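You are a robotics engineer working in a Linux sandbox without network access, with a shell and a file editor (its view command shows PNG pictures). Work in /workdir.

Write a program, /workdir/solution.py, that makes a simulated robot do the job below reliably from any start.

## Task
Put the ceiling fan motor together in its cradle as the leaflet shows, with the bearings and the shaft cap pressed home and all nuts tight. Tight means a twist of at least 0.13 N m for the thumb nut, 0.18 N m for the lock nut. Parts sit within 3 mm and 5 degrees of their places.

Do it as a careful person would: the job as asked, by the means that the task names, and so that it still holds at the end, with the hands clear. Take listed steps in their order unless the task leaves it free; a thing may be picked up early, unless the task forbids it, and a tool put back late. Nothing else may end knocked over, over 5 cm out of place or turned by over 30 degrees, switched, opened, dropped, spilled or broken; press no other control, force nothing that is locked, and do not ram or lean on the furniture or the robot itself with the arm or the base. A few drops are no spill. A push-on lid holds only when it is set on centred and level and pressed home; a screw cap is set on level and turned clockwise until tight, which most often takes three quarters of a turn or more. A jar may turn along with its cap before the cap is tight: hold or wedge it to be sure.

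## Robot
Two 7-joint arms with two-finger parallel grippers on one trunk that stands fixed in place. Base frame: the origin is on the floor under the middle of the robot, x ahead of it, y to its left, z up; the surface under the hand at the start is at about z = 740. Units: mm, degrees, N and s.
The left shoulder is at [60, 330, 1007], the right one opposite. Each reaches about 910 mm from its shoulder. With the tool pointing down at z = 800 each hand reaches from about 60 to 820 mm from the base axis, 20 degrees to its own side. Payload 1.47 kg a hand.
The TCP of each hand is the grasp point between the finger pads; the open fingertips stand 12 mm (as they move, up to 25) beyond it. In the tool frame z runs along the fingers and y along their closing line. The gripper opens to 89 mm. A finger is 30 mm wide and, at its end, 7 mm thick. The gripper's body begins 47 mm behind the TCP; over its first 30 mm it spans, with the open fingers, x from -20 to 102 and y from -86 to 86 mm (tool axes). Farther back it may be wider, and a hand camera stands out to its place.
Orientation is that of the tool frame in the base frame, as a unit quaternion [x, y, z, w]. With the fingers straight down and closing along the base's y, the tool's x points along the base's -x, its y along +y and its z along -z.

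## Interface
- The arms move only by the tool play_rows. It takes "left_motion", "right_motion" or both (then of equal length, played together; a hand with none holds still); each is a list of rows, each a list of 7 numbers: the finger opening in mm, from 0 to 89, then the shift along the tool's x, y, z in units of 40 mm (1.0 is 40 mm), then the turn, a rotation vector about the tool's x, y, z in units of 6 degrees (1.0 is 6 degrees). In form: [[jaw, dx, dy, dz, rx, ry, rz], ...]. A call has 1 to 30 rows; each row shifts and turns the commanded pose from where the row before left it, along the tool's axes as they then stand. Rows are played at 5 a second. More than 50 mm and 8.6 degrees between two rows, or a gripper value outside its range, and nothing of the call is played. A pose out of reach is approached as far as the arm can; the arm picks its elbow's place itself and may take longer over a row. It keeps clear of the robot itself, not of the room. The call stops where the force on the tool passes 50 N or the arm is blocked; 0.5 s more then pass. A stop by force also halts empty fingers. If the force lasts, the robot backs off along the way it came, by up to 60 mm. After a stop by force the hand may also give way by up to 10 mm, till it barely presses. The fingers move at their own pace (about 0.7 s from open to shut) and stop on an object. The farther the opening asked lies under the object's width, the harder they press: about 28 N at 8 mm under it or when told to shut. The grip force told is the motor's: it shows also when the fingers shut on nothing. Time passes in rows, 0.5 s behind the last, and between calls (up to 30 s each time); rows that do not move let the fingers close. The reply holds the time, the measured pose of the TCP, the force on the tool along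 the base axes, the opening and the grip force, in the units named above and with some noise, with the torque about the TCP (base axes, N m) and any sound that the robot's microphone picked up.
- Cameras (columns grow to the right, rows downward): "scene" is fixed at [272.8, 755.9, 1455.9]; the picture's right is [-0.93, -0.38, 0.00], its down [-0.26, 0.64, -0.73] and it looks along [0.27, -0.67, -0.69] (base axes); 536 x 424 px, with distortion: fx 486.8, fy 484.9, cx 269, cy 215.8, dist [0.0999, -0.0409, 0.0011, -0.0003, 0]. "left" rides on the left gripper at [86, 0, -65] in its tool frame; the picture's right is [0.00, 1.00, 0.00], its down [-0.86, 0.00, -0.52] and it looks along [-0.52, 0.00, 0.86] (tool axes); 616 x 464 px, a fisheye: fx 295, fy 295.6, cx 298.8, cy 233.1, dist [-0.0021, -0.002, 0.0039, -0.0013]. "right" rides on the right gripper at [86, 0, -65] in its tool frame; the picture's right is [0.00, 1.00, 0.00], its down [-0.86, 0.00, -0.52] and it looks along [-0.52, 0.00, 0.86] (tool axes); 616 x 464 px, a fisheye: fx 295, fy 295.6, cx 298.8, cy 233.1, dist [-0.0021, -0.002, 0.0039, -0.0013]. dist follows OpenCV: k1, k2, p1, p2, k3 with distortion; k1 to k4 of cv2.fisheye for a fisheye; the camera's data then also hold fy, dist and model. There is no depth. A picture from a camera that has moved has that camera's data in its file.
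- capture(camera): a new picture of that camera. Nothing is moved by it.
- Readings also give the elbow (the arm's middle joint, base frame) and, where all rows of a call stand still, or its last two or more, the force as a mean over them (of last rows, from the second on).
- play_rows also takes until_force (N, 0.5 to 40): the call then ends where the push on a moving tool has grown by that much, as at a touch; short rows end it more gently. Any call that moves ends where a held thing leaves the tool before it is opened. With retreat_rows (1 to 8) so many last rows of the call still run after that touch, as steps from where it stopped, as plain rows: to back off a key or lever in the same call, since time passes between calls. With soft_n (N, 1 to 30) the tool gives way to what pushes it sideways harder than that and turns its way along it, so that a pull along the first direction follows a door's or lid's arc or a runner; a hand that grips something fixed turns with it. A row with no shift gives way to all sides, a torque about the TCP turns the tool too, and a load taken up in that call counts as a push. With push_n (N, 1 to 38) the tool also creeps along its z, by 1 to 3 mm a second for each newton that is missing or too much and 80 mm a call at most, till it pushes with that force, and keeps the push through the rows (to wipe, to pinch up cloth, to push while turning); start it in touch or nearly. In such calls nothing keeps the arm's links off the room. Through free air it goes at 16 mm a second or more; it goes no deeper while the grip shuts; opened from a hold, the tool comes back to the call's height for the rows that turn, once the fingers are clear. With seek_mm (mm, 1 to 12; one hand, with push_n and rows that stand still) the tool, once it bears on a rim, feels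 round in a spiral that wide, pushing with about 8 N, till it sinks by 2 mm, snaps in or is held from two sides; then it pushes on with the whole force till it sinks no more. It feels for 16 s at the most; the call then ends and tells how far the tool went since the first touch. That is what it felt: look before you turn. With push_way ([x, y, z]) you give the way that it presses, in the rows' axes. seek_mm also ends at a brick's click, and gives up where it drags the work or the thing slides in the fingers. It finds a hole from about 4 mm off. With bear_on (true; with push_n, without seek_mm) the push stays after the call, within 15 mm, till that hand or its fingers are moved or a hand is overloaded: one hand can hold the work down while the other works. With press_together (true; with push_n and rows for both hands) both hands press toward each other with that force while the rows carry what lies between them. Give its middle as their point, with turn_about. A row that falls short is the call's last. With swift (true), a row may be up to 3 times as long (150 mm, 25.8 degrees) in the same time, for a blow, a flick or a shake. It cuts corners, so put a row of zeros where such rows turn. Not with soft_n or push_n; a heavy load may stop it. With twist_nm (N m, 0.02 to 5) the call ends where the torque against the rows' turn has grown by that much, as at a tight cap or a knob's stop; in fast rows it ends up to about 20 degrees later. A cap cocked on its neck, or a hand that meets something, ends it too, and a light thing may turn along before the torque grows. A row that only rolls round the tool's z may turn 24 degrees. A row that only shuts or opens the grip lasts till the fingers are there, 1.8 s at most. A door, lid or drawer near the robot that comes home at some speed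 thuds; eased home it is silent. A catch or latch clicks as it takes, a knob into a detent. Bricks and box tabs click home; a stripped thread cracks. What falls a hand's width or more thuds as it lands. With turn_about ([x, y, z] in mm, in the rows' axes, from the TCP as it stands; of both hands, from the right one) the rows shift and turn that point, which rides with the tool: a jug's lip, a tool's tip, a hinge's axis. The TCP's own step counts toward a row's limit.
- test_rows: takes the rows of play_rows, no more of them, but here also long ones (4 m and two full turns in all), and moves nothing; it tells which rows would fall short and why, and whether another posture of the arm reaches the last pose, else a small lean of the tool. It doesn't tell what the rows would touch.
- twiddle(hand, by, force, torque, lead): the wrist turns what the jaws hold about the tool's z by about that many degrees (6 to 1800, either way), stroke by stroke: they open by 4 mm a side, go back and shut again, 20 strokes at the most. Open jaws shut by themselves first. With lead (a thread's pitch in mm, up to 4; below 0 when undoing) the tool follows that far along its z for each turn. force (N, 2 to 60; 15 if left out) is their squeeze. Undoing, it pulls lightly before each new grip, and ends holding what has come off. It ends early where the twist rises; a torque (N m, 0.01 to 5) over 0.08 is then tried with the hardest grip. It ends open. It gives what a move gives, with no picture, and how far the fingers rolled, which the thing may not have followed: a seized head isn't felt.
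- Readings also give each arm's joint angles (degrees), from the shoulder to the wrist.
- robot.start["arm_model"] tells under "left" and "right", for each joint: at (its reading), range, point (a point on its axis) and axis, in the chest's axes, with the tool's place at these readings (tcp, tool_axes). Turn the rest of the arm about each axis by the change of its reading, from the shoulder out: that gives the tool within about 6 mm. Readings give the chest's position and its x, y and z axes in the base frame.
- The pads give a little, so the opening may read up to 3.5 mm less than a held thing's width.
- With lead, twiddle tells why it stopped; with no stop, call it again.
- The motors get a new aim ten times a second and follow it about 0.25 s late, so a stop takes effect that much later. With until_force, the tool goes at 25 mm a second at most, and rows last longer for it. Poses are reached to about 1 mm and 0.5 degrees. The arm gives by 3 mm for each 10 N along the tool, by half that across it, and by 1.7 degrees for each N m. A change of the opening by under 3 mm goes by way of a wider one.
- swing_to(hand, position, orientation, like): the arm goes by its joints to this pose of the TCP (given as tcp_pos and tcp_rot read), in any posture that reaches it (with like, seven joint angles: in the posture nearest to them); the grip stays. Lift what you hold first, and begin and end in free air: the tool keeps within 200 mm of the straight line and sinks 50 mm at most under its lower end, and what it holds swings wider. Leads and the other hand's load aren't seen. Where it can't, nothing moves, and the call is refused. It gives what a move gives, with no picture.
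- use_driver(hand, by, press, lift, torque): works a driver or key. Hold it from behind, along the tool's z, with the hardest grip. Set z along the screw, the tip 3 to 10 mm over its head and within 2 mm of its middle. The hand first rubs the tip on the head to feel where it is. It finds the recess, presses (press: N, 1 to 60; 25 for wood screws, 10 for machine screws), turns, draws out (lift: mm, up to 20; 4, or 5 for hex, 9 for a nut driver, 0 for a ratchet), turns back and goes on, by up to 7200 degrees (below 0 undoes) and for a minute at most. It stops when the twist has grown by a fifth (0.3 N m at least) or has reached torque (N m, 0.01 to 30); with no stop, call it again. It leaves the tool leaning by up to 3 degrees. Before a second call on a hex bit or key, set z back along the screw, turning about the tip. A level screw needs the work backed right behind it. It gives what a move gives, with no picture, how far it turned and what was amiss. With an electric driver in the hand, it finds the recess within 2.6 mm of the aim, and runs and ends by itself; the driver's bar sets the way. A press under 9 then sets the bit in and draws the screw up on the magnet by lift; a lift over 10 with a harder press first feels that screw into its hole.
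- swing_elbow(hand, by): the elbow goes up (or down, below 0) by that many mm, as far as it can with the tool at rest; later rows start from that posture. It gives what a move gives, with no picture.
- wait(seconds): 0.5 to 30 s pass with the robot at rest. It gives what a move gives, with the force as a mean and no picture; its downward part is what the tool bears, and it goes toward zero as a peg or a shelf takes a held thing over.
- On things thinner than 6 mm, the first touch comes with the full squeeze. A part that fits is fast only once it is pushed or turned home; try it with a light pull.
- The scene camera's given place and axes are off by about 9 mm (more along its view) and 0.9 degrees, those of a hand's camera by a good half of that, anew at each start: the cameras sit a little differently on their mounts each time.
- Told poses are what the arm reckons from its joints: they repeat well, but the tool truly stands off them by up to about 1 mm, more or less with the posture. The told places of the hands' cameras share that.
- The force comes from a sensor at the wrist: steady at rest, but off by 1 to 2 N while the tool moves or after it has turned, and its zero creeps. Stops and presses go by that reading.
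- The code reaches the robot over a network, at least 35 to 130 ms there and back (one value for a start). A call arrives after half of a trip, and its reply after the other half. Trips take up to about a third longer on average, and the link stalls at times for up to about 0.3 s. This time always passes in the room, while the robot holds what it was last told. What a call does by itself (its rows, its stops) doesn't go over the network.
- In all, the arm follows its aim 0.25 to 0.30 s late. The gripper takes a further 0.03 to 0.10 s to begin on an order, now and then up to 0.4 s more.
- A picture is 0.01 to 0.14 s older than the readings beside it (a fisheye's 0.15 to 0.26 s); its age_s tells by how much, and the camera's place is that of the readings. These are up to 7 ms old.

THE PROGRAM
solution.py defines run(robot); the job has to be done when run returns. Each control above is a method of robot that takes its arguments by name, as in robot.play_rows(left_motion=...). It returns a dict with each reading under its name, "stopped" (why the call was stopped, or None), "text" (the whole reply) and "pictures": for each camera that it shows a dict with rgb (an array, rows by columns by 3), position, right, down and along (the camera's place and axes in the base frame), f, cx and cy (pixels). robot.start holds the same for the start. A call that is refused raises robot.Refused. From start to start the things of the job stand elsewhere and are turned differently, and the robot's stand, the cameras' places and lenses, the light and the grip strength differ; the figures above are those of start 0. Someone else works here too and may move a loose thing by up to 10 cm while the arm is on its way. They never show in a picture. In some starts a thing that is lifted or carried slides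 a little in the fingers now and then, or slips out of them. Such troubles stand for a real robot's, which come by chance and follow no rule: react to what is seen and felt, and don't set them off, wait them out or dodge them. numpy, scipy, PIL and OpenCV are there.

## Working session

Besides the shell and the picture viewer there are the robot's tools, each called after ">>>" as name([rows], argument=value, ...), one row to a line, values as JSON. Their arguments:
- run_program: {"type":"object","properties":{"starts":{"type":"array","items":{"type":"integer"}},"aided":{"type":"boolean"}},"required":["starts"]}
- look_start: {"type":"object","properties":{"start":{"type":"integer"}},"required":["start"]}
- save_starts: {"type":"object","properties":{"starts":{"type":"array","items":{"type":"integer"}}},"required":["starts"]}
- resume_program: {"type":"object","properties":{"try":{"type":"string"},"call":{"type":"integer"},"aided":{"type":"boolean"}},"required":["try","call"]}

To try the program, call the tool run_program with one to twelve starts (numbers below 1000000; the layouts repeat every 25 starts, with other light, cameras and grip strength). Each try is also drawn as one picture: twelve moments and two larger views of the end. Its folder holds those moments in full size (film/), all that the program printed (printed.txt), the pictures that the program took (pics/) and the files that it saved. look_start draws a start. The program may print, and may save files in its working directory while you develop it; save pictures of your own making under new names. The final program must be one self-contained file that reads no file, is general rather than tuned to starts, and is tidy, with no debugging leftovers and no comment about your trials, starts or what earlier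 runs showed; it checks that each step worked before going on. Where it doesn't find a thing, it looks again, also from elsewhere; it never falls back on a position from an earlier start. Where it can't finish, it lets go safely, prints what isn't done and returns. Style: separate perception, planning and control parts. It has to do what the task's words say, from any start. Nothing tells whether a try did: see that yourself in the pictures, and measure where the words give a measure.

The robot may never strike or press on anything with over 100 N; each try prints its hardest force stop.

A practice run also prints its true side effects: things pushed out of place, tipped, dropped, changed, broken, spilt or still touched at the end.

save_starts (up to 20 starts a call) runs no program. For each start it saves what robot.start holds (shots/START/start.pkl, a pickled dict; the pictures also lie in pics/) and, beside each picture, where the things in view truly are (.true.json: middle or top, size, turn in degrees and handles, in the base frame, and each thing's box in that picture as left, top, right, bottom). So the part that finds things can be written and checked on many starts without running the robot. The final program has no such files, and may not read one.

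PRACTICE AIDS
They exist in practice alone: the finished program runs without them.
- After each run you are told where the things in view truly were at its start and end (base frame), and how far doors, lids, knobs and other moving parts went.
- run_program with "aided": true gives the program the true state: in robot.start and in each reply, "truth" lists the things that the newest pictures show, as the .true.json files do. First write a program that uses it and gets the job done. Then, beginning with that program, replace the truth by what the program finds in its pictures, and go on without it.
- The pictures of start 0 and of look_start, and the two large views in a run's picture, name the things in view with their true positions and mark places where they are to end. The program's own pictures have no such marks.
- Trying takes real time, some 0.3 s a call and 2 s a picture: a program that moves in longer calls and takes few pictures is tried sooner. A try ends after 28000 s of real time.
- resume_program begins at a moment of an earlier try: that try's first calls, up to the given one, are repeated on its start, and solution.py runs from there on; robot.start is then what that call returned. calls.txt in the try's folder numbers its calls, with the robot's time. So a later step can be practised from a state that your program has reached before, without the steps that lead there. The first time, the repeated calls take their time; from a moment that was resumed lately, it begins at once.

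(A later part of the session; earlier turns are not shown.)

```bash
cd /workdir; cat src/22_find.py src/24_track.py
```

```text
# ======================================================================================
# Perception: finding the parts on the table
# ======================================================================================

WORKSPACE = ((250.0, 950.0), (-580.0, 580.0))
VIEW_RANGE = 620.0


@dataclass(eq=False)
class Part:
    """A part as last seen. merit, from 0 to 1, is how well it matched the pictures."""
    kind: Kind
    pose: np.ndarray
    merit: float = 0.0

    @property
    def body(self):
        return Body(self.kind.shape, self.pose)

    @property
    def place(self):
        return place_of(self.pose)


def likeness(colours, name):
    """From 0 to 1: how well sampled colours fit a named one."""
    low, high = np.array(COLOURS[name], np.float32).T
    excess = np.maximum(np.maximum(low - colours, colours - high), 0) / np.float32((0.02, 0.02, 0.15))
    return np.exp(-0.5 * (excess * excess).sum(-1))


def paint_match(body, views, others=()):
    values = [np.zeros(1)]
    for radius, z, name in body.shape.paint:
        points = transform(body.pose, circle_points(radius, z)[0])
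        for view in views:
            seen = points[view.shows(points, [body, *others])]
            if len(seen):
                values.append(likeness(sample(view.colour, view.project(seen)), name))
    return float(np.concatenate(values).mean())


def merit(body, views, others=()):
    return support(body, views, others) * (0.5 + 0.5 * paint_match(body, views, others))


def table_cells(region, pitch):
    xs, ys = (np.arange(low, high, pitch) for low, high in region)
    return np.stack(np.meshgrid(xs, ys, [0.0], indexing="ij"), -1)[:, :, 0]


def pooled(views, images, points):
    """The sum of what the views' images hold at these points, and how many of the views can tell."""
    total = np.zeros((2, *points.shape[:-1]), np.float32)
    for view, image in zip(views, images):
        pixels = view.project(points)
        tells = view.frames(pixels) * sample(view.free, pixels) * (np.linalg.norm(points - view.eye, axis=-1) < VIEW_RANGE)
        total += sample(image, pixels) * tells, tells
    return total


def bare_table(view):
    """The pixels of the wide, smooth stretches that have the table's colour."""
    smooth = cv2.dilate(np.linalg.norm(view.field, axis=2), np.ones((3, 3))) < 0.45
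    labels = ndimage.label(smooth & (likeness(view.colour, "table") > 0.3) & (view.free > 0.5))[0]
    areas = np.bincount(labels.ravel())
    areas[0] = 0
    return cv2.morphologyEx(np.float32(areas[labels] > 0.03 * labels.size), cv2.MORPH_CLOSE, np.ones((5, 5)))


class ColourMaps:
    """The mean look of level planes over a region of the table, from several views."""
    PITCH = 3.0

    def __init__(self, views, region):
        self.views, self.cells, self.planes = views, table_cells(region, self.PITCH), {}

    def ring(self, radius, z, name):
        """For each cell, how much a ring about it looks like the named colour."""
        if (z, name) not in self.planes:
            self.planes[z, name] = pooled(self.views, [likeness(view.colour, name) for view in self.views], self.cells + z * Z)
        ticks = np.arange(-(radius // self.PITCH) - 1, radius // self.PITCH + 2) * self.PITCH
        kernel = np.clip(1 - abs(np.hypot(ticks[:, None], ticks) - radius) / self.PITCH, 0, 1)
        like, tells = (cv2.filter2D(plane, -1, kernel / kernel.sum()) for plane in self.planes[z, name])
        return like / (tells + 0.1)

    def peaks(self, kind, floor, count):
        paint = np.mean([self.ring(radius, floor + z, name) for radius, z, name in kind.shape.paint], axis=0)
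        _, z, name = kind.shape.paint[0]
        around = kind.radius + 9
        score = paint * (0.1 + self.ring(around, TABLE, "table")) * (1.1 - self.ring(around, floor + z, name)) ** 2
        tops = (score == ndimage.maximum_filter(score, 9)) & (score > 0.06)
        return self.cells[tops][np.argsort(-score[tops])[:count]] + floor * Z


def good_views(views, point, count=5):
    """The views that show a point best: near ones that have it in the clear."""
    clear = [v for v in views if v.shows(point + grid(12, 12)).all() and np.linalg.norm(v.eye - point) < VIEW_RANGE]
    return sorted(clear, key=lambda view: np.linalg.norm(view.eye - point))[:count]


def settle(kind, pose, views, reach, others=(), any_yaw=False):
    """The upright part that the views show within reach of a pose."""
    offsets = grid(reach, min(np.linalg.norm(view.eye - place_of(pose)) for view in views) / 260)
    yaws = np.arange(0, kind.period, 200 / kind.radius) if any_yaw else []
    tries = yaws if any_yaw and kind is TERMINAL else [0]
    body = max((sweep(Body(kind.shape, pose @ upright(0, 0, 0, yaw)), views, offsets, others) for yaw in tries),
               key=lambda result: result[1])[0]
    if len(yaws):
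        body = best_yaw(body, views[:3], yaws, others)
    body = fit(body, views, ON_TABLE, others, (2, 1.5, 1.5))
    return Part(kind, body.pose, merit(body, views, others))


def candidates(kind, maps):
    found = []
    for floor in kind.floors:
        for point in maps.peaks(kind, floor, 3 if kind.radius > 30 else 9):
            if views := good_views(maps.views, point + kind.shape.paint[0][1] * Z):
                found.append(settle(kind, frame(point), views, 5 + kind.radius / 8, any_yaw=True))
    return sorted(found, key=lambda part: -part.merit)


def find_parts(views, wanted, known=(), region=WORKSPACE, least=0.25):
    """The best matches for a list of kinds, that keep clear of each other and of the known parts."""
    maps, found = ColourMaps(views, region), []
    for part in sorted((c for kind in dict.fromkeys(wanted) for c in candidates(kind, maps)), key=lambda c: -c.merit):
        vacant = sum(kind is part.kind for kind in wanted) > sum(other.kind is part.kind for other in found)
        apart = all(span(part.place, other.place) > 0.7 * (part.kind.radius + other.kind.radius)
                    for other in [*found, *known])
        if vacant and apart and part.merit > least:
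            found.append(part)
    return found


class Relief:
    """An upper bound of the height of whatever stands on the table, the known parts left out.

    A point is free where a view sees bare table behind it. What no view sees past is taken
    to rise away from the robot as the leaning leaflets do.
    """
    PITCH = 5.0
    REGION = ((150.0, 1100.0), (-700.0, 700.0))
    LEVELS = (0, 15, 30, 50, 75, 105, 140)
    LEAFLET_FOOT = 795.0

    def __init__(self, views, parts):
        cells = table_cells(self.REGION, self.PITCH)
        heights, masks = np.full(cells.shape[:2], 300.0), [bare_table(view) for view in views]
        for level in self.LEVELS[::-1]:
            bare, tells = pooled(views, masks, cells + (TABLE + level) * Z)
            heights[(bare > 0.15 * tells) & (bare > 0.6)] = level
        offsets = [np.linalg.norm(cells - part.place * (1, 1, 0), axis=2) for part in parts]
        for part, offset in zip(parts, offsets):
            heights[offset < part.kind.radius + 14] = 0
        xs = cells[:, 0, 0]
        heights[xs < WORKSPACE[0][0] + 40] = 0
        heights = ndimage.grey_opening(heights, 3)
        covered = ndimage.binary_closing((heights[(xs > 810) & (xs < 980)] > 0).mean(0) > 0.4, np.ones(7))
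        heights[np.ix_(xs > self.LEAFLET_FOOT, covered)] = 300
        for row in range(1, len(heights)):
            heights[row] = np.minimum(heights[row], heights[row - 1] + 2.4 * self.PITCH + 20 * (heights[row - 1] == 0))
        for part, offset in zip(parts, offsets):
            if part.kind is STATOR and part.place[2] > TABLE + 5:
                heights[offset < 44] = 20
        self.heights, self.widened = heights, {}

    def tops(self, points, margin):
        """The greatest height within a margin of each point; very low over bare table."""
        if margin not in self.widened:
            ticks = np.arange(-int(margin / self.PITCH) - 1, int(margin / self.PITCH) + 2) * self.PITCH
            wide = ndimage.maximum_filter(self.heights, footprint=np.hypot(ticks[:, None], ticks) <= margin)
            self.widened[margin] = np.where(wide > 0, TABLE + wide, -1e3)
        cells = np.rint((points[..., :2] - np.array(self.REGION)[:, 0]) / self.PITCH).astype(int)
        rows, columns = np.moveaxis(np.clip(cells, 0, np.array(self.heights.shape) - 1), -1, 0)
        return self.widened[margin][rows, columns]


# ======================================================================================
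# Perception: close looks at a part, on the table, in the hand and in the assembly
# ======================================================================================

LEVEL = [slide(X, 3), slide(Y, 3), slide(Z, 0.7), swivel(Z, 3)]
LOOSE = [slide(X, 3), slide(Y, 3), slide(Z, 3), swivel(X, 3), swivel(Y, 3), swivel(Z, 3)]


def recognise(part, views, others, reach=6):
    """The upright part seen anew near its last place, turned as nearly like before as it can be."""
    seen = settle(part.kind, part.pose, views, reach, others, any_yaw=True)
    if part.kind.period:
        change = yaw_of(seen.pose) - yaw_of(part.pose)
        seen.pose = seen.pose @ upright(0, 0, 0, wrap(change, part.kind.period) - change)
    return seen


def sharpen(part, views, others):
    """The pose of an upright part from two or more near views, which also tell its height."""
    return fit(sweep(part.body, views, grid(3, 0.5), others)[0], views, LEVEL, others, (2, 1.5, 1.5)).pose


def grip_seen(kind, grip, views):
    """A held part's pose in the tool frame as the hand's camera shows it, starting from a former one."""
    tool = views[0].hand.pose
    views, closing = [view.seen_from(tool) for view in views], tool[:3, 1]
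    body = sweep(Body(kind.shape, tool @ grip), views, grid(7, 0.35, (Z,)))[0]
    freedoms = [slide(Z, 3), slide(np.cross(closing, Z), 0.3), slide(closing, 0.3), swivel(closing, 2)]
    body = fit(body, views, freedoms, pivot=transform(tool, (0, 0, fingertip(kind.hold.width) - 4)))
    return inverse(tool) @ body.pose


def shaft_tip(stator):
    return Body(SHAFT_TIP_SHAPE, stator.pose @ upright(0, 0, STATOR.height))


def stator_seen(stator, foot, views, others):
    """The stator's pose, leaning from its foot to where the views show the tip of its shaft."""
    tip = Body(SHAFT_TIP_SHAPE, frame(foot + STATOR.height * Z))
    tip = fit(sweep(tip, views, grid(9, 0.5), others)[0], views, LEVEL[:3], others, (2, 1.5, 1.5))
    lean = np.degrees(np.cross(Z, unit(place_of(tip.pose) - foot)))
    return turned(upright(*foot, yaw_of(stator.pose)), lean, foot)


def inspect(part, views, others):
    """A part that has been let go, as the views show it near where it should be."""
    body = sweep(part.body, views, grid(2, 1.0, (X, Y, Z)), others)[0]
    body = fit(body, views, LOOSE, others)
    return Part(part.kind, body.pose, merit(body, views, others))
```

```bash
cd /workdir; cat src/30_plan.py src/40_arm.py
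```

```text
# ======================================================================================
# Planning: reach, room, grasps and routes
# ======================================================================================

APPROACH_PLAY = 16
RELEASE_PLAY = 9
LOOK_RISE = 60
YAWS = np.arange(0, 360, 15.0)


class Kinematics:
    """An arm's joints, solved with the elbow in the upright plane through the shoulder."""
    FREE = [0, 1, 3, 4, 5, 6]

    def __init__(self, model, chest):
        self.zero, self.limits = np.array(model["at"]), np.array(model["range"])
        self.points = transform(chest, model["point"])
        self.axes = unit(np.array(model["axis"]) @ chest[:3, :3].T)
        axes = Rotation.from_matrix(np.array(model["tool_axes"]).T).as_matrix()
        self.tool, self.shoulder = chest @ frame(model["tcp"], axes), self.points[0]
        self.length = np.linalg.norm(np.diff(self.points[[0, 3, 4]], axis=0), axis=1).sum()

    def forward(self, joints):
        """The tool's pose, and each joint's point and axis."""
        pose, points, axes = np.eye(4), [], []
        for point, axis, angle in zip(self.points, self.axes, joints - self.zero):
            points.append(pose[:3, :3] @ point + pose[:3, 3])
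            axes.append(pose[:3, :3] @ axis)
            pose = pose @ turned(np.eye(4), axis * angle, point)
        return pose @ self.tool, np.array(points), np.array(axes)

    def easy_yaw(self, place):
        """The hand's yaw at a place that leaves the last joint in the middle of its range."""
        return bearing(place - self.shoulder) + 180

    def roll(self, pose):
        return wrap(hand_yaw(pose) - self.easy_yaw(place_of(pose)))

    def solve(self, pose):
        """Joint angles for a tool pose and the mm of reach left over, or None."""
        goal = place_of(pose)
        if np.linalg.norm(goal - 247 * pose[:3, 2] - self.shoulder) > self.length + 80:
            return None
        joints = np.array([bearing(goal - self.shoulder) * self.axes[0, 2], 20, 0, 90, 0, 70,
                           -self.roll(pose) * self.axes[6] @ self.tool[:3, 2]])
        for _ in range(25):
            tool, points, axes = self.forward(joints)
            error = np.r_[(goal - place_of(tool)) / 300, cv2.Rodrigues(pose[:3, :3] @ tool[:3, :3].T)[0].ravel()]
            if np.linalg.norm(error) < 2e-3:
                within = (joints > self.limits[:, 0] + 8).all() and (joints < self.limits[:, 1] - 8).all()
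                return (joints, self.length - np.linalg.norm(points[4] - self.shoulder)) if within else None
            jacobian = np.c_[np.cross(axes, place_of(tool) - points) / 300, axes][self.FREE].T
            step = jacobian.T @ np.linalg.solve(jacobian @ jacobian.T + 1e-4 * np.eye(6), error)
            joints[self.FREE] += np.degrees(np.clip(step, -0.4, 0.4))
        return None

    def strain(self, pose):
        """A cost for a stretched arm or a far rolled wrist; infinite out of reach."""
        solution = self.solve(pose)
        if solution is None or solution[1] < 7:
            return np.inf
        return max(0, 35 - solution[1]) ** 2 / 400 + (solution[0][6] / 150) ** 4


class Room:
    """What the hands have to keep clear of: the relief and the parts."""
    CROWDING = ((20, 0.0), (14, 0.3), (9, 0.8), (5, 2.0), (2.5, 5.0), (0.5, 12.0))

    def __init__(self, relief, parts):
        self.relief, self.parts = relief, parts

    def columns(self, without):
        """Upright tubes (x, y, bore, radius, top) that enclose the parts."""
        found = []
        for part in self.parts:
            if part not in without:
                for x, y, bore, radius, top in (solid.column() for solid in part.kind.shape.solids):
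                    x, y, top = transform(part.pose, (x, y, top))
                    found.append((x, y, bore, radius, top))
        return found

    def lift(self, points, beside, above, without=()):
        """How far clouds of points must rise to keep the margins beside and above everything."""
        tops = self.relief.tops(points, beside)
        low, high = points.reshape(-1, 3).min(0), points.reshape(-1, 3).max(0)
        for x, y, bore, radius, top in self.columns(without):
            reach = radius + beside
            if top + above > low[2] and low[0] - reach < x < high[0] + reach and low[1] - reach < y < high[1] + reach:
                distance = np.hypot(points[..., 0] - x, points[..., 1] - y)
                tops = np.maximum(tops, np.where((distance < reach) & (distance >= bore - beside), top, -1e3))
        return np.maximum((tops + above - points[..., 2]).max(-1), 0)

    def crowding(self, tool, opening, without=()):
        """A cost for how near the hand comes to anything; infinite if it would touch."""
        points = transform(tool, hand_points(round(opening), 7))
        return next((cost for margin, cost in self.CROWDING if self.lift(points, margin, 1.5, without) == 0), np.inf)


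def grip_on(hold, yaw, lean):
    """The tool's pose in the frame of the part it holds. A leaning hand takes it with its lower corner."""
    turn = pointing_down(yaw, lean)
    behind = 10 - 0.15 * lean if lean else 15
    corner = behind * heading(yaw) + max(hold.contact - behind * np.tan(np.radians(lean)), hold.lowest) * Z
    return frame(corner - turn @ (-15, 0, fingertip(hold.width)) + hold.aside * turn[:, 1], turn)


def burden(opening, part=None, grip=None):
    """Points on the hand and on what it holds, in the tool frame."""
    points = [hand_points(round(opening), 14)]
    if part:
        points += [transform(grip, solid.surface(12)) for solid in part.kind.shape.solids]
    return np.vstack(points)


@dataclass
class Transfer:
    """A way to move a part: the hand, its pose in the part's frame, and the turn of the part at its goal."""
    side: str
    hand: np.ndarray
    turn: float
    cost: float


class Planner:
    def __init__(self, kinematics, room):
        self.kinematics, self.room = kinematics, room

    def cost(self, side, tool, opening, rise, without=()):
        """The cost of a hand standing at a pose that it comes down to from higher up."""
        arm = self.kinematics[side]
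        if tool[1, 3] * np.sign(arm.shoulder[1]) < -210:
            return np.inf
        strain = arm.strain(raised(tool, rise))
        return strain + (self.room.crowding(tool, opening, without) if strain < np.inf else 0)

    def transfers(self, part, goal, stop):
        """The ways to take a part to a goal pose with one hand, the best first. It is let go at the height stop."""
        kind, ways = part.kind, []
        hold, release = kind.hold, raised(goal, stop - goal[2, 3] + 2)
        hover = float(self.room.lift(transform(release, burden(0, part, np.eye(4))[len(burden(0)):]), 10, 22, [part]))
        turns = np.arange(0, 360, kind.period) if kind.period else YAWS
        for side in self.kinematics:
            for lean in hold.leans:
                hands = [grip_on(hold, yaw, lean) for yaw in hold.yaws or YAWS]
                if kind.hold.aside:
                    hands += [shifted(hand, -2 * hold.aside * hand[:3, 1]) for hand in hands]
                endings = {}
                for index, hand in enumerate(hands):
                    start = self.cost(side, part.pose @ hand, hold.width + APPROACH_PLAY, LOOK_RISE + 8, [part])
                    for turn in turns if start < np.inf else ():
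                        key = (index >= len(YAWS), round(hand_yaw(hand) + turn) % 360)
                        tool = release @ upright(0, 0, 0, turn) @ hand
                        if key not in endings:
                            endings[key] = self.cost(side, tool, hold.width + RELEASE_PLAY, hover, [part])
                        rolled = abs(self.kinematics[side].roll(tool) - self.kinematics[side].roll(part.pose @ hand))
                        cost = start + endings[key] + rolled / 200 + lean / (6 if hold.aside else 20)
                        if cost < np.inf:
                            ways.append(Transfer(side, hand, turn, cost))
        return sorted(ways, key=lambda way: way.cost)

    def stances(self, pose, hold, without):
        """The (cost, side, tool pose) in which a hand can work on a part that stays in place, the best first."""
        tools = [pose @ grip_on(hold, yaw, lean) for yaw in YAWS for lean in hold.leans]
        found = [(self.cost(side, tool, hold.width, LOOK_RISE, without), side, tool)
                 for side in self.kinematics for tool in tools]
        return sorted((stance for stance in found if stance[0] < np.inf), key=lambda stance: stance[0])

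    def stroke(self, side, tool, outward=None):
        """The longest clockwise roll that a hand has room for at a tool's place: its first pose and its angle.

        If a bearing is given, the camera keeps to that side.
        """
        arm, place = self.kinematics[side], place_of(tool)
        yaws = arm.easy_yaw(place) + np.arange(-150, 151, 10)
        if outward is not None:
            yaws = yaws[abs(wrap(yaws + 180 - outward)) <= 70]
        yaws = [yaw for yaw in yaws if arm.strain(frame(place + LOOK_RISE * Z, pointing_down(yaw))) < np.inf]
        run = max(np.split(yaws, np.flatnonzero(np.diff(yaws) > 11) + 1), key=len)[-23:]
        return (frame(place, pointing_down(run[-1])), run[-1] - run[0]) if len(run) else (tool, 0)

    def brakes(self, carrier):
        """The (cost, side, bearing, tool pose) in which shut fingers can bear on the carrier's rim, the best first."""
        found = []
        for side, sign in SIDES.items():
            for angle in sign * np.array([113, 103, 123, 93, 133]):
                along = -heading(angle) * np.sin(np.radians(60)) - Z * np.cos(np.radians(60))
                across = sign * np.cross(heading(angle), Z)
                closing = np.cross(along, across)
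                tips = carrier.place + 45 * heading(angle) + 3 * Z + 7 * closing * np.sign(closing[2])
                tool = frame(tips - fingertip(0) * along, np.array([across, closing, along]).T)
                cost = self.cost(side, tool, 0, LOOK_RISE, [carrier]) + abs(abs(angle) - 113) / 50
                found.append((cost, side, angle, tool))
        return sorted((brake for brake in found if brake[0] < np.inf), key=lambda brake: brake[0])

    def clear_of_all(self, tool, points):
        """The tool's pose raised until the points can move sideways over what is near."""
        return raised(tool, float(self.room.lift(transform(tool, points), 14, 15)))

    def lookouts(self, side, hover, points, worth):
        """Two poses level with a hovering one, to its left and right, that are worth most as viewpoints."""
        yaw, best = hand_yaw(hover), []
        for sign in (1, -1):
            choices = [(0, hover)]
            for ahead, aside in product((0, 35, 70), (30, 55, 85, 115)):
                offset = ahead * heading(yaw) + sign * aside * heading(yaw + 90)
                clouds = transform(hover, points) + np.linspace(0.2, 1, 5)[:, None, None] * offset
                tool = shifted(hover, offset)
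                if self.room.lift(clouds, 10, 10).max() == 0 and self.kinematics[side].strain(tool) < np.inf:
                    choices.append((worth(tool) / (1 + np.linalg.norm(offset) / 150), tool))
            best.append(max(choices, key=lambda choice: choice[0])[1])
        return best

    def route(self, side, start, goal, points, floor, without=()):
        """Poses from above the start to above the goal, as low as floor and the room allow; None if there is none."""
        middle = (place_of(start) + place_of(goal)) / 2
        across = np.cross(unit((place_of(goal) - place_of(start)) * (1, 1, 0)), Z)
        vias = [middle + offset * across for offset in (0, 70, -70, 150, -150, 240, -240)]
        vias.append((middle + self.kinematics[side].shoulder * 0.4) / 1.4)
        routes = [self.heights(self.sweep_path(side, start, via, goal), points, floor, without) for via in vias]
        for poses in sorted(routes, key=route_cost):
            if all(self.kinematics[side].solve(pose) for pose in poses[::2] + poses[-1:]):
                return poses
        return None

    def sweep_path(self, side, start, via, goal):
        """A level curve through a point, along which the wrist rolls within its range."""
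        arm, a, b = self.kinematics[side], place_of(start), place_of(goal)
        yaws = [hand_yaw(start), hand_yaw(goal)]
        slants = [rotation(-Z * yaw) @ pose[:3, :3] for yaw, pose in zip(yaws, (start, goal))]
        yaws = [arm.easy_yaw(place_of(pose)) + arm.roll(pose) for pose in (start, goal)]
        slant = rotation_vector(slants[1] @ slants[0].T)
        count = int(max((span(a, via) + span(via, b)) / 15, abs(yaws[1] - yaws[0]) / 7, np.linalg.norm(slant) / 5)) + 2
        return [frame(a + t * (b - a) + 4 * t * (1 - t) * (via - (a + b) / 2) * (1, 1, 0),
                      rotation(Z * (yaws[0] + t * (yaws[1] - yaws[0]))) @ rotation(t * slant) @ slants[0])
                for t in np.linspace(0, 1, count)]

    def heights(self, poses, points, floor, without):
        clouds = np.array([transform(pose, points) for pose in poses])
        places = np.array([place_of(pose) for pose in poses])
        run = np.r_[0, np.cumsum(np.linalg.norm(np.diff(places[:, :2], axis=0), axis=1) + 2)]
        sunk = np.maximum(clouds[..., 2].min(1) - TABLE - 20, 0)
        clouds[..., 2] -= sunk[:, None]
        least = places[:, 2] - sunk + self.room.lift(clouds, 16, 14, without)
        level = places[:, 2] - clouds[..., 2].min(1) - sunk + floor
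        least = np.maximum(least, np.minimum(level, np.minimum(places[0, 2] + 20 + run, places[-1, 2] + run[-1] - run)))
        least[[0, -1]] = np.maximum(least, places[:, 2])[[0, -1]]
        least = (least - 1.2 * np.maximum(abs(run[:, None] - run) - 20, 0)).max(1)
        return [raised(pose, z - pose[2, 3]) for pose, z in zip(poses, least)]


def route_cost(poses):
    places = np.array([place_of(pose) for pose in poses])
    steps = np.linalg.norm(np.diff(places, axis=0), axis=1)
    return steps.sum() + (steps * (places[1:, 2] - TABLE)).sum() / 150


def seat_pose(seat, reference, height):
    """A part's pose at a height over its seat, from the pose of the part it is placed by."""
    up = reference[:3, 2]
    place = transform(reference, (*seat.at, 0)) + up / up[2] * (TABLE + height - reference[2, 3])
    return upright(*place, CARRIER_YAW if seat.kind is CARRIER else yaw_of(reference))


def way_down(seat, goal, mouth):
    """A part's poses on its way down: past the mouth of its seat or the shaft's tip, and a little beyond its goal."""
    corners = [(mouth, seat.entry + 6), (mouth, seat.entry - 8), (place_of(goal), seat.rest + 18)]
    corners = corners[:3 if seat.entry - seat.rest > 28 else 1] + [(corners[-1][0], seat.rest - 4)]
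    places = [np.array([*at[:2], goal[2, 3] + height - seat.rest]) for at, height in corners]
    legs = [np.linspace(a, b, 2 + int((a[2] - b[2]) / 40))[1:] for a, b in zip(places, places[1:])]
    return [frame(place, goal[:3, :3]) for place in np.vstack([places[0], *legs])]


# ======================================================================================
# Control: one arm
# ======================================================================================

class Setback(Exception):
    """A step has not gone as planned."""


class Missing(Setback):
    """A part is not where it was thought to be."""


def rows_along(poses, jaw, stride):
    """Rows of even length, at most stride mm and 8 degrees each, through a chain of poses."""
    legs = [(place_of(b) - place_of(a), rotation_vector(b[:3, :3] @ a[:3, :3].T)) for a, b in zip(poses, poses[1:])]
    lengths = [max(np.linalg.norm(shift) / stride, np.linalg.norm(turn) / 8, 1e-6) for shift, turn in legs]
    ends, rows, last = np.cumsum(lengths), [], poses[0]
    for time in np.linspace(0, ends[-1], int(np.ceil(ends[-1])) + 1)[1:]:
        leg = min(np.searchsorted(ends, time), len(legs) - 1)
        shift, turn = np.array(legs[leg]) * (1 - (ends[leg] - time) / lengths[leg])
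        pose = frame(place_of(poses[leg]) + shift, rotation(turn) @ poses[leg][:3, :3])
        step, last = inverse(last) @ pose, pose
        rows.append([jaw, *place_of(step) / 40, *rotation_vector(step) / 6])
    return rows


def gap(pose, goal, point=(0, 0, 0)):
    """How far a point that rides with the tool is from its goal, and how far the tool is turned from it."""
    return (np.linalg.norm(transform(pose, point) - transform(goal, point)),
            np.linalg.norm(rotation_vector(inverse(pose) @ goal)))


class Arm:
    """Moves one arm from its measured pose, and keeps its last readings."""
    COMPLIANCE = 0.3

    def __init__(self, robot, side):
        self.robot, self.side = robot, side
        self.mount, self.held_width, self.sounds = np.eye(4), None, []
        self.read(robot.start)
        self.jaw, self.idle_force = min(self.opening, 89), self.force

    def read(self, reply):
        position, quaternion = reply[self.side + "_tcp_pos"], reply[self.side + "_tcp_rot"]
        self.pose = frame(position, Rotation.from_quat(quaternion).as_matrix())
        self.opening, self.force = reply[self.side + "_opening"], np.array(reply[self.side + "_force"])
        self.stopped, self.text = reply["stopped"] or "", reply["text"]
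        self.sounds += re.findall(r"\b(snap|pop)\b", self.text)
        if self.held_width and self.opening < 0.6 * self.held_width:
            self.held_width = None
            raise Missing("the part slipped out of the fingers")

    def call(self, control, **arguments):
        try:
            self.read(getattr(self.robot, control)(**arguments))
        except self.robot.Refused as refusal:
            raise Setback(f"{control} was refused: {refusal}") from refusal

    def play(self, rows, **options):
        for first in range(0, len(rows), 30):
            motion = np.array(rows[first:first + 30], float).tolist()
            self.call("play_rows", **{self.side + "_motion": motion}, **options)
            if self.stopped or "out of reach" in self.text:
                break

    def still(self, count):
        return [[self.jaw, 0, 0, 0, 0, 0, 0]] * count

    def look(self):
        """A view from the hand's camera, once the arm is at rest."""
        self.call("wait", seconds=0.5)
        picture = self.robot.capture(camera=self.side)["pictures"][self.side]
        return View(picture, self.mount, Body(hand_shape(self.opening), self.pose))

    def swing(self, pose, joints):
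        self.call("swing_to", hand=self.side, position=place_of(pose).tolist(),
                  orientation=Rotation.from_matrix(pose[:3, :3]).as_quat().tolist(), like=joints.tolist())

    def follow(self, poses, stride=None):
        """Goes through the poses in free air."""
        self.play(rows_along([self.pose, *poses], self.jaw, stride or (20 if self.held_width else 35)) + self.still(1))
        distance, angle = gap(self.pose, poses[-1])
        if distance > 9 or angle > 4:
            raise Setback(f"the {self.side} arm fell short by {distance:.0f} mm: {self.stopped or 'out of reach'}")

    def move(self, pose, stride=None):
        self.follow([pose], stride)

    def settle(self, pose, point=(0, 0, 0), tolerance=0.3):
        """Goes to a near pose and works off what the arm stands off it, as felt at a point of the tool."""
        for _ in range(4):
            distance, angle = gap(self.pose, pose, point)
            if distance < tolerance and angle < tolerance:
                break
            self.play(rows_along([self.pose, pose], self.jaw, 8) + self.still(1))
        self.idle_force = self.force

    def touch(self, pose, force=4, stride=2):
        """Goes toward a pose until it meets something; tells whether it did."""
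        self.play(rows_along([self.pose, pose], self.jaw, stride), until_force=force)
        return bool(self.stopped)

    def press(self, force, rows=None, **options):
        """Pushes straight down, through the rows if any are given."""
        self.play(rows or self.still(8), push_n=float(force + max(self.idle_force[2], 0)),
                  push_way=(-Z @ self.pose[:3, :3]).tolist(), **options)

    def ease_off(self):
        """Takes back a push, so that the hand stays where it is when it lets go."""
        for _ in range(6):
            load = self.force[2] - max(self.idle_force[2], 0)
            if load < 2.5:
                break
            self.play(rows_along([self.pose, raised(self.pose, self.COMPLIANCE * load)], self.jaw, 8))

    def open(self, opening):
        self.jaw, self.held_width = min(opening, 89), None
        self.play(self.still(2))

    def grasp(self, width):
        """Shuts the fingers on a thing of that width."""
        self.open(0)
        if abs(self.opening - width) > 2.5:
            found = self.opening
            self.open(width + APPROACH_PLAY)
            raise Missing(f"the fingers shut to {found:.1f} mm instead of {width:.1f} mm")
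        self.held_width = width

    def roll(self, angle, advance=0.0, **options):
        """Rolls about the tool's z, clockwise as seen from above, and advances along it."""
        count = int(abs(angle) / 20.01) + 1
        self.play(self.still(1) + [[self.jaw, 0, 0, advance / 40 / count, 0, 0, angle / 6 / count]] * count, **options)

    def twiddle(self, angle, torque, pitch):
        """Turns the nut between the fingers; tells whether it resisted with that torque."""
        self.held_width = None
        self.call("twiddle", hand=self.side, by=angle, torque=torque, lead=pitch)
        self.jaw = self.opening
        return "rose to the torque" in self.text
```

```bash
cd /workdir; cat src/50_cell.py
```

```text
# ======================================================================================
# Control: both arms at the table
# ======================================================================================

SURVEYS = (
    [(420, 370, 180), (690, 370, 180), (690, 120, 180), (420, 120, 180)],
    [(400, 250, 120), (560, 460, 130), (660, 250, 230), (580, 40, 220)],
)


def other_side(side):
    return "right" if side == "left" else "left"


def high_pose(side, x, y, yaw):
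    """A pose well above everything, with the camera looking straight down. y and yaw are those of the left hand."""
    return frame((x, SIDES[side] * y, 1030), pointing_down(SIDES[side] * yaw, 31))


@dataclass
class Load:
    """A part in a hand: its pose in the tool frame, how that first looked, and where it was taken from."""
    part: Part
    grip: np.ndarray
    first_look: np.ndarray
    source: np.ndarray


class Cell:
    """Knows what stands where, and takes the hands about among it."""

    def __init__(self, robot):
        start = robot.start
        chest = frame(start["chest position"], np.array(start["chest axes"]).T)
        self.kinematics = {side: Kinematics(start["arm_model"][side], chest) for side in SIDES}
        self.arms = {side: Arm(robot, side) for side in SIDES}
        self.loose, self.built, self.relief = [], [], Relief([], [])
        self.loads, self.cameras, self.parked = dict.fromkeys(SIDES), {}, set()

    @property
    def planner(self):
        return Planner(self.kinematics, Room(self.relief, self.loose + self.built))

    def bodies(self, *without):
        return [part.body for part in self.built if part not in without]

    def assembled(self, kind):
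        return next(part for part in self.built if part.kind is kind)

    def burden(self, arm):
        load = self.loads[arm.side]
        return burden(arm.jaw) if load is None else burden(arm.opening, load.part, load.grip)

    def look(self, arm):
        self.cameras[arm.side] = arm.look()
        return self.cameras[arm.side]

    def swing_home(self, arm):
        """Brings an arm that is well above everything into its usual posture beside the work."""
        home = high_pose(arm.side, 330, 450, 180)
        arm.swing(home, self.kinematics[arm.side].solve(home)[0])
        self.parked.add(arm.side)

    def park(self, arm):
        if arm.side not in self.parked:
            self.travel(arm, high_pose(arm.side, 330, 450, 180))
            self.parked.add(arm.side)

    def engage(self, side):
        """The arm of that side, once the other one is out of its way."""
        self.park(self.arms[other_side(side)])
        return self.arms[side]

    def rise(self, arm):
        """Goes straight up until the hand is clear of what is near."""
        arm.move(self.planner.clear_of_all(arm.pose, self.burden(arm)), 15)

    def travel(self, arm, goal):
        """Goes up, across and down to a pose. A load is carried low, an empty hand high."""
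        floors = (TABLE + 20,) if self.loads[arm.side] else (TABLE + 150, TABLE + 90, TABLE + 50)
        routes = (self.planner.route(arm.side, arm.pose, goal, self.burden(arm), floor) for floor in floors)
        route = next(filter(None, routes), None)
        if route is None:
            raise Setback(f"the {arm.side} hand has no clear way")
        self.parked.discard(arm.side)
        for poses in (route[:1], route[1:], [goal]):
            if len(poses) > 1 or gap(arm.pose, poses[0])[0] > 3:
                arm.follow(poses)

    def tour(self, side, poses):
        """Views from poses that are well above everything."""
        arm, views = self.engage(side), []
        self.park(arm)
        arm.jaw, home = 89, arm.pose
        self.parked.discard(side)
        for pose in poses:
            arm.move(pose)
            views.append(self.look(arm))
        arm.follow([raised(arm.pose, home[2, 3] - arm.pose[2, 3]), home])
        self.parked.add(side)
        return views

    def overview(self, survey):
        return {side: self.tour(side, [high_pose(side, *stop) for stop in survey]) for side in SIDES}

    def circle(self, side, centre):
        """Views of a point from several sides."""
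        camera, poses = self.cameras[side], []
        for turn, lean in ((0, 31), (-90, 20), (0, 0), (90, 20)):
            tool = frame(rotation=pointing_down(self.kinematics[side].easy_yaw(centre) + turn, lean))
            aimed = tool @ inverse(camera.hand.pose) @ camera.told
            hit = place_of(aimed) + aimed[:3, 2] * (centre[2] - (TABLE + 200) - aimed[2, 3]) / aimed[2, 2]
            poses.append(shifted(tool, centre - hit))
        return self.tour(side, poses)

    def get_acquainted(self):
        """Finds the cradle, corrects the cameras' mounts on it, and finds the parts."""
        for arm in self.arms.values():
            self.swing_home(arm)
        for survey in SURVEYS:
            views = self.overview(survey)
            bases = [base for side in SIDES for base in find_parts(views[side], [BASE], least=0.18)]
            if bases:
                break
        else:
            raise Setback("the bottom cover is not to be seen")
        base = max(bases, key=lambda part: part.merit)
        for side in SIDES:
            circle = self.circle(side, base.place + 29 * Z)
            base.pose = calibrate(circle, [base.body], rough=True)[0].pose
            views[side] += circle
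        everything = views["left"] + views["right"]
        marks = find_parts(everything, [RED, RING, BLUE, COVER, CARRIER, CANOPY], [base])
        for side in SIDES:
            base.pose = calibrate(views[side], [part.body for part in [base, *marks]], rough=False)[0].pose
        self.built = [base]
        self.take_stock(everything)

    def take_stock(self, views):
        wanted = [seat.kind for seat in SEATS[len(self.built) - 1:]]
        self.loose = find_parts(views, wanted, self.built)
        self.relief = Relief(views, self.loose + self.built)

    def search(self, kind):
        """Looks the table over anew, from further places if the kind of part doesn't turn up."""
        views = []
        for survey in SURVEYS:
            views += sum(self.overview(survey).values(), [])
            self.take_stock(views)
            if any(part.kind is kind for part in self.loose):
                break

    def sight(self, arm, hover, targets, others):
        """Two views of bodies in the assembly, from either side of a hovering pose, at which the hand ends."""
        load, camera = self.loads[arm.side], self.cameras[arm.side]

        def worth(tool):
            view = camera.seen_from(tool)
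            held = [Body(load.part.kind.shape, tool @ load.grip)] if load else []
            hiding = [[body for body in others + held if body.shape is not target.shape] for target in targets]
            return np.prod([len(view.edges(*pair)[0]) + 1 for pair in zip(targets, hiding)])

        views = []
        for lookout in self.planner.lookouts(arm.side, hover, self.burden(arm), worth):
            arm.follow([hover, lookout])
            views.append(self.look(arm))
        arm.move(hover)
        return views

    def pick(self, arm, part, hand):
        """Takes a part with the tool at the pose hand in its frame."""
        kind, others = part.kind, self.bodies()
        arm.open(kind.hold.width + APPROACH_PLAY)
        self.travel(arm, raised(part.pose @ hand, LOOK_RISE))
        views = [self.look(arm)]
        seen = recognise(part, views, others)
        if seen.merit < 0.22:
            raise Missing(f"the {kind.name} is not where it was")
        part.pose = seen.pose
        arm.move(raised(part.pose @ hand, 25), 15)
        arm.settle(raised(part.pose @ hand, 25))
        if arm.touch(raised(part.pose @ hand, 3), 5, 4):
            raise Missing(f"the hand met something at the {kind.name}")
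        views.append(self.look(arm))
        if merit(part.body, views[1:], others) < 0.12 and recognise(part, views[1:], others, 3).merit < 0.2:
            raise Missing(f"the {kind.name} is not between the fingers")
        part.pose = sharpen(part, views, others)
        arm.settle(part.pose @ hand)
        arm.grasp(kind.hold.width)
        view = self.look(arm)
        part.pose = fit(part.body, [view], ON_TABLE, others).pose
        grip = inverse(arm.pose) @ part.pose
        self.loose.remove(part)
        self.loads[arm.side] = Load(part, grip, grip_seen(kind, grip, [view]), part.pose)
        arm.move(raised(arm.pose, 20), 7)

    def regard_load(self, arm, views):
        """Takes note of how the load has moved in the fingers since it was last seen."""
        load = self.loads[arm.side]
        now = grip_seen(load.part.kind, load.first_look, views)
        load.grip, load.first_look = now @ inverse(load.first_look) @ load.grip, now

    def release(self, arm):
        """Lets go of the load and rises clear of it. Returns the part, at the pose where it was let go."""
        load = self.loads[arm.side]
        arm.ease_off()
        load.part.pose = arm.pose @ load.grip
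        self.loads[arm.side] = None
        arm.open(load.part.kind.hold.width + RELEASE_PLAY)
        return load.part

    def put_back(self, arm):
        """Sets the load down where it was taken from."""
        load = self.loads[arm.side]
        tool = load.source @ inverse(load.grip)
        self.travel(arm, raised(tool, 22))
        arm.settle(raised(tool, 14), place_of(load.grip))
        arm.touch(raised(tool, -4))
        part = self.release(arm)
        part.pose = load.source
        self.loose.append(part)

    def withdraw(self):
        """After a setback: frees the hands and takes them out of the way."""
        for arm in self.arms.values():
            if arm.held_width and self.loads[arm.side]:
                with suppress(Missing):
                    self.put_back(arm)
            self.loads[arm.side] = None
            if arm.jaw == 0:
                arm.open(arm.opening + RELEASE_PLAY)
        for arm in self.arms.values():
            try:
                self.park(arm)
            except Setback:
                self.swing_home(arm)
```

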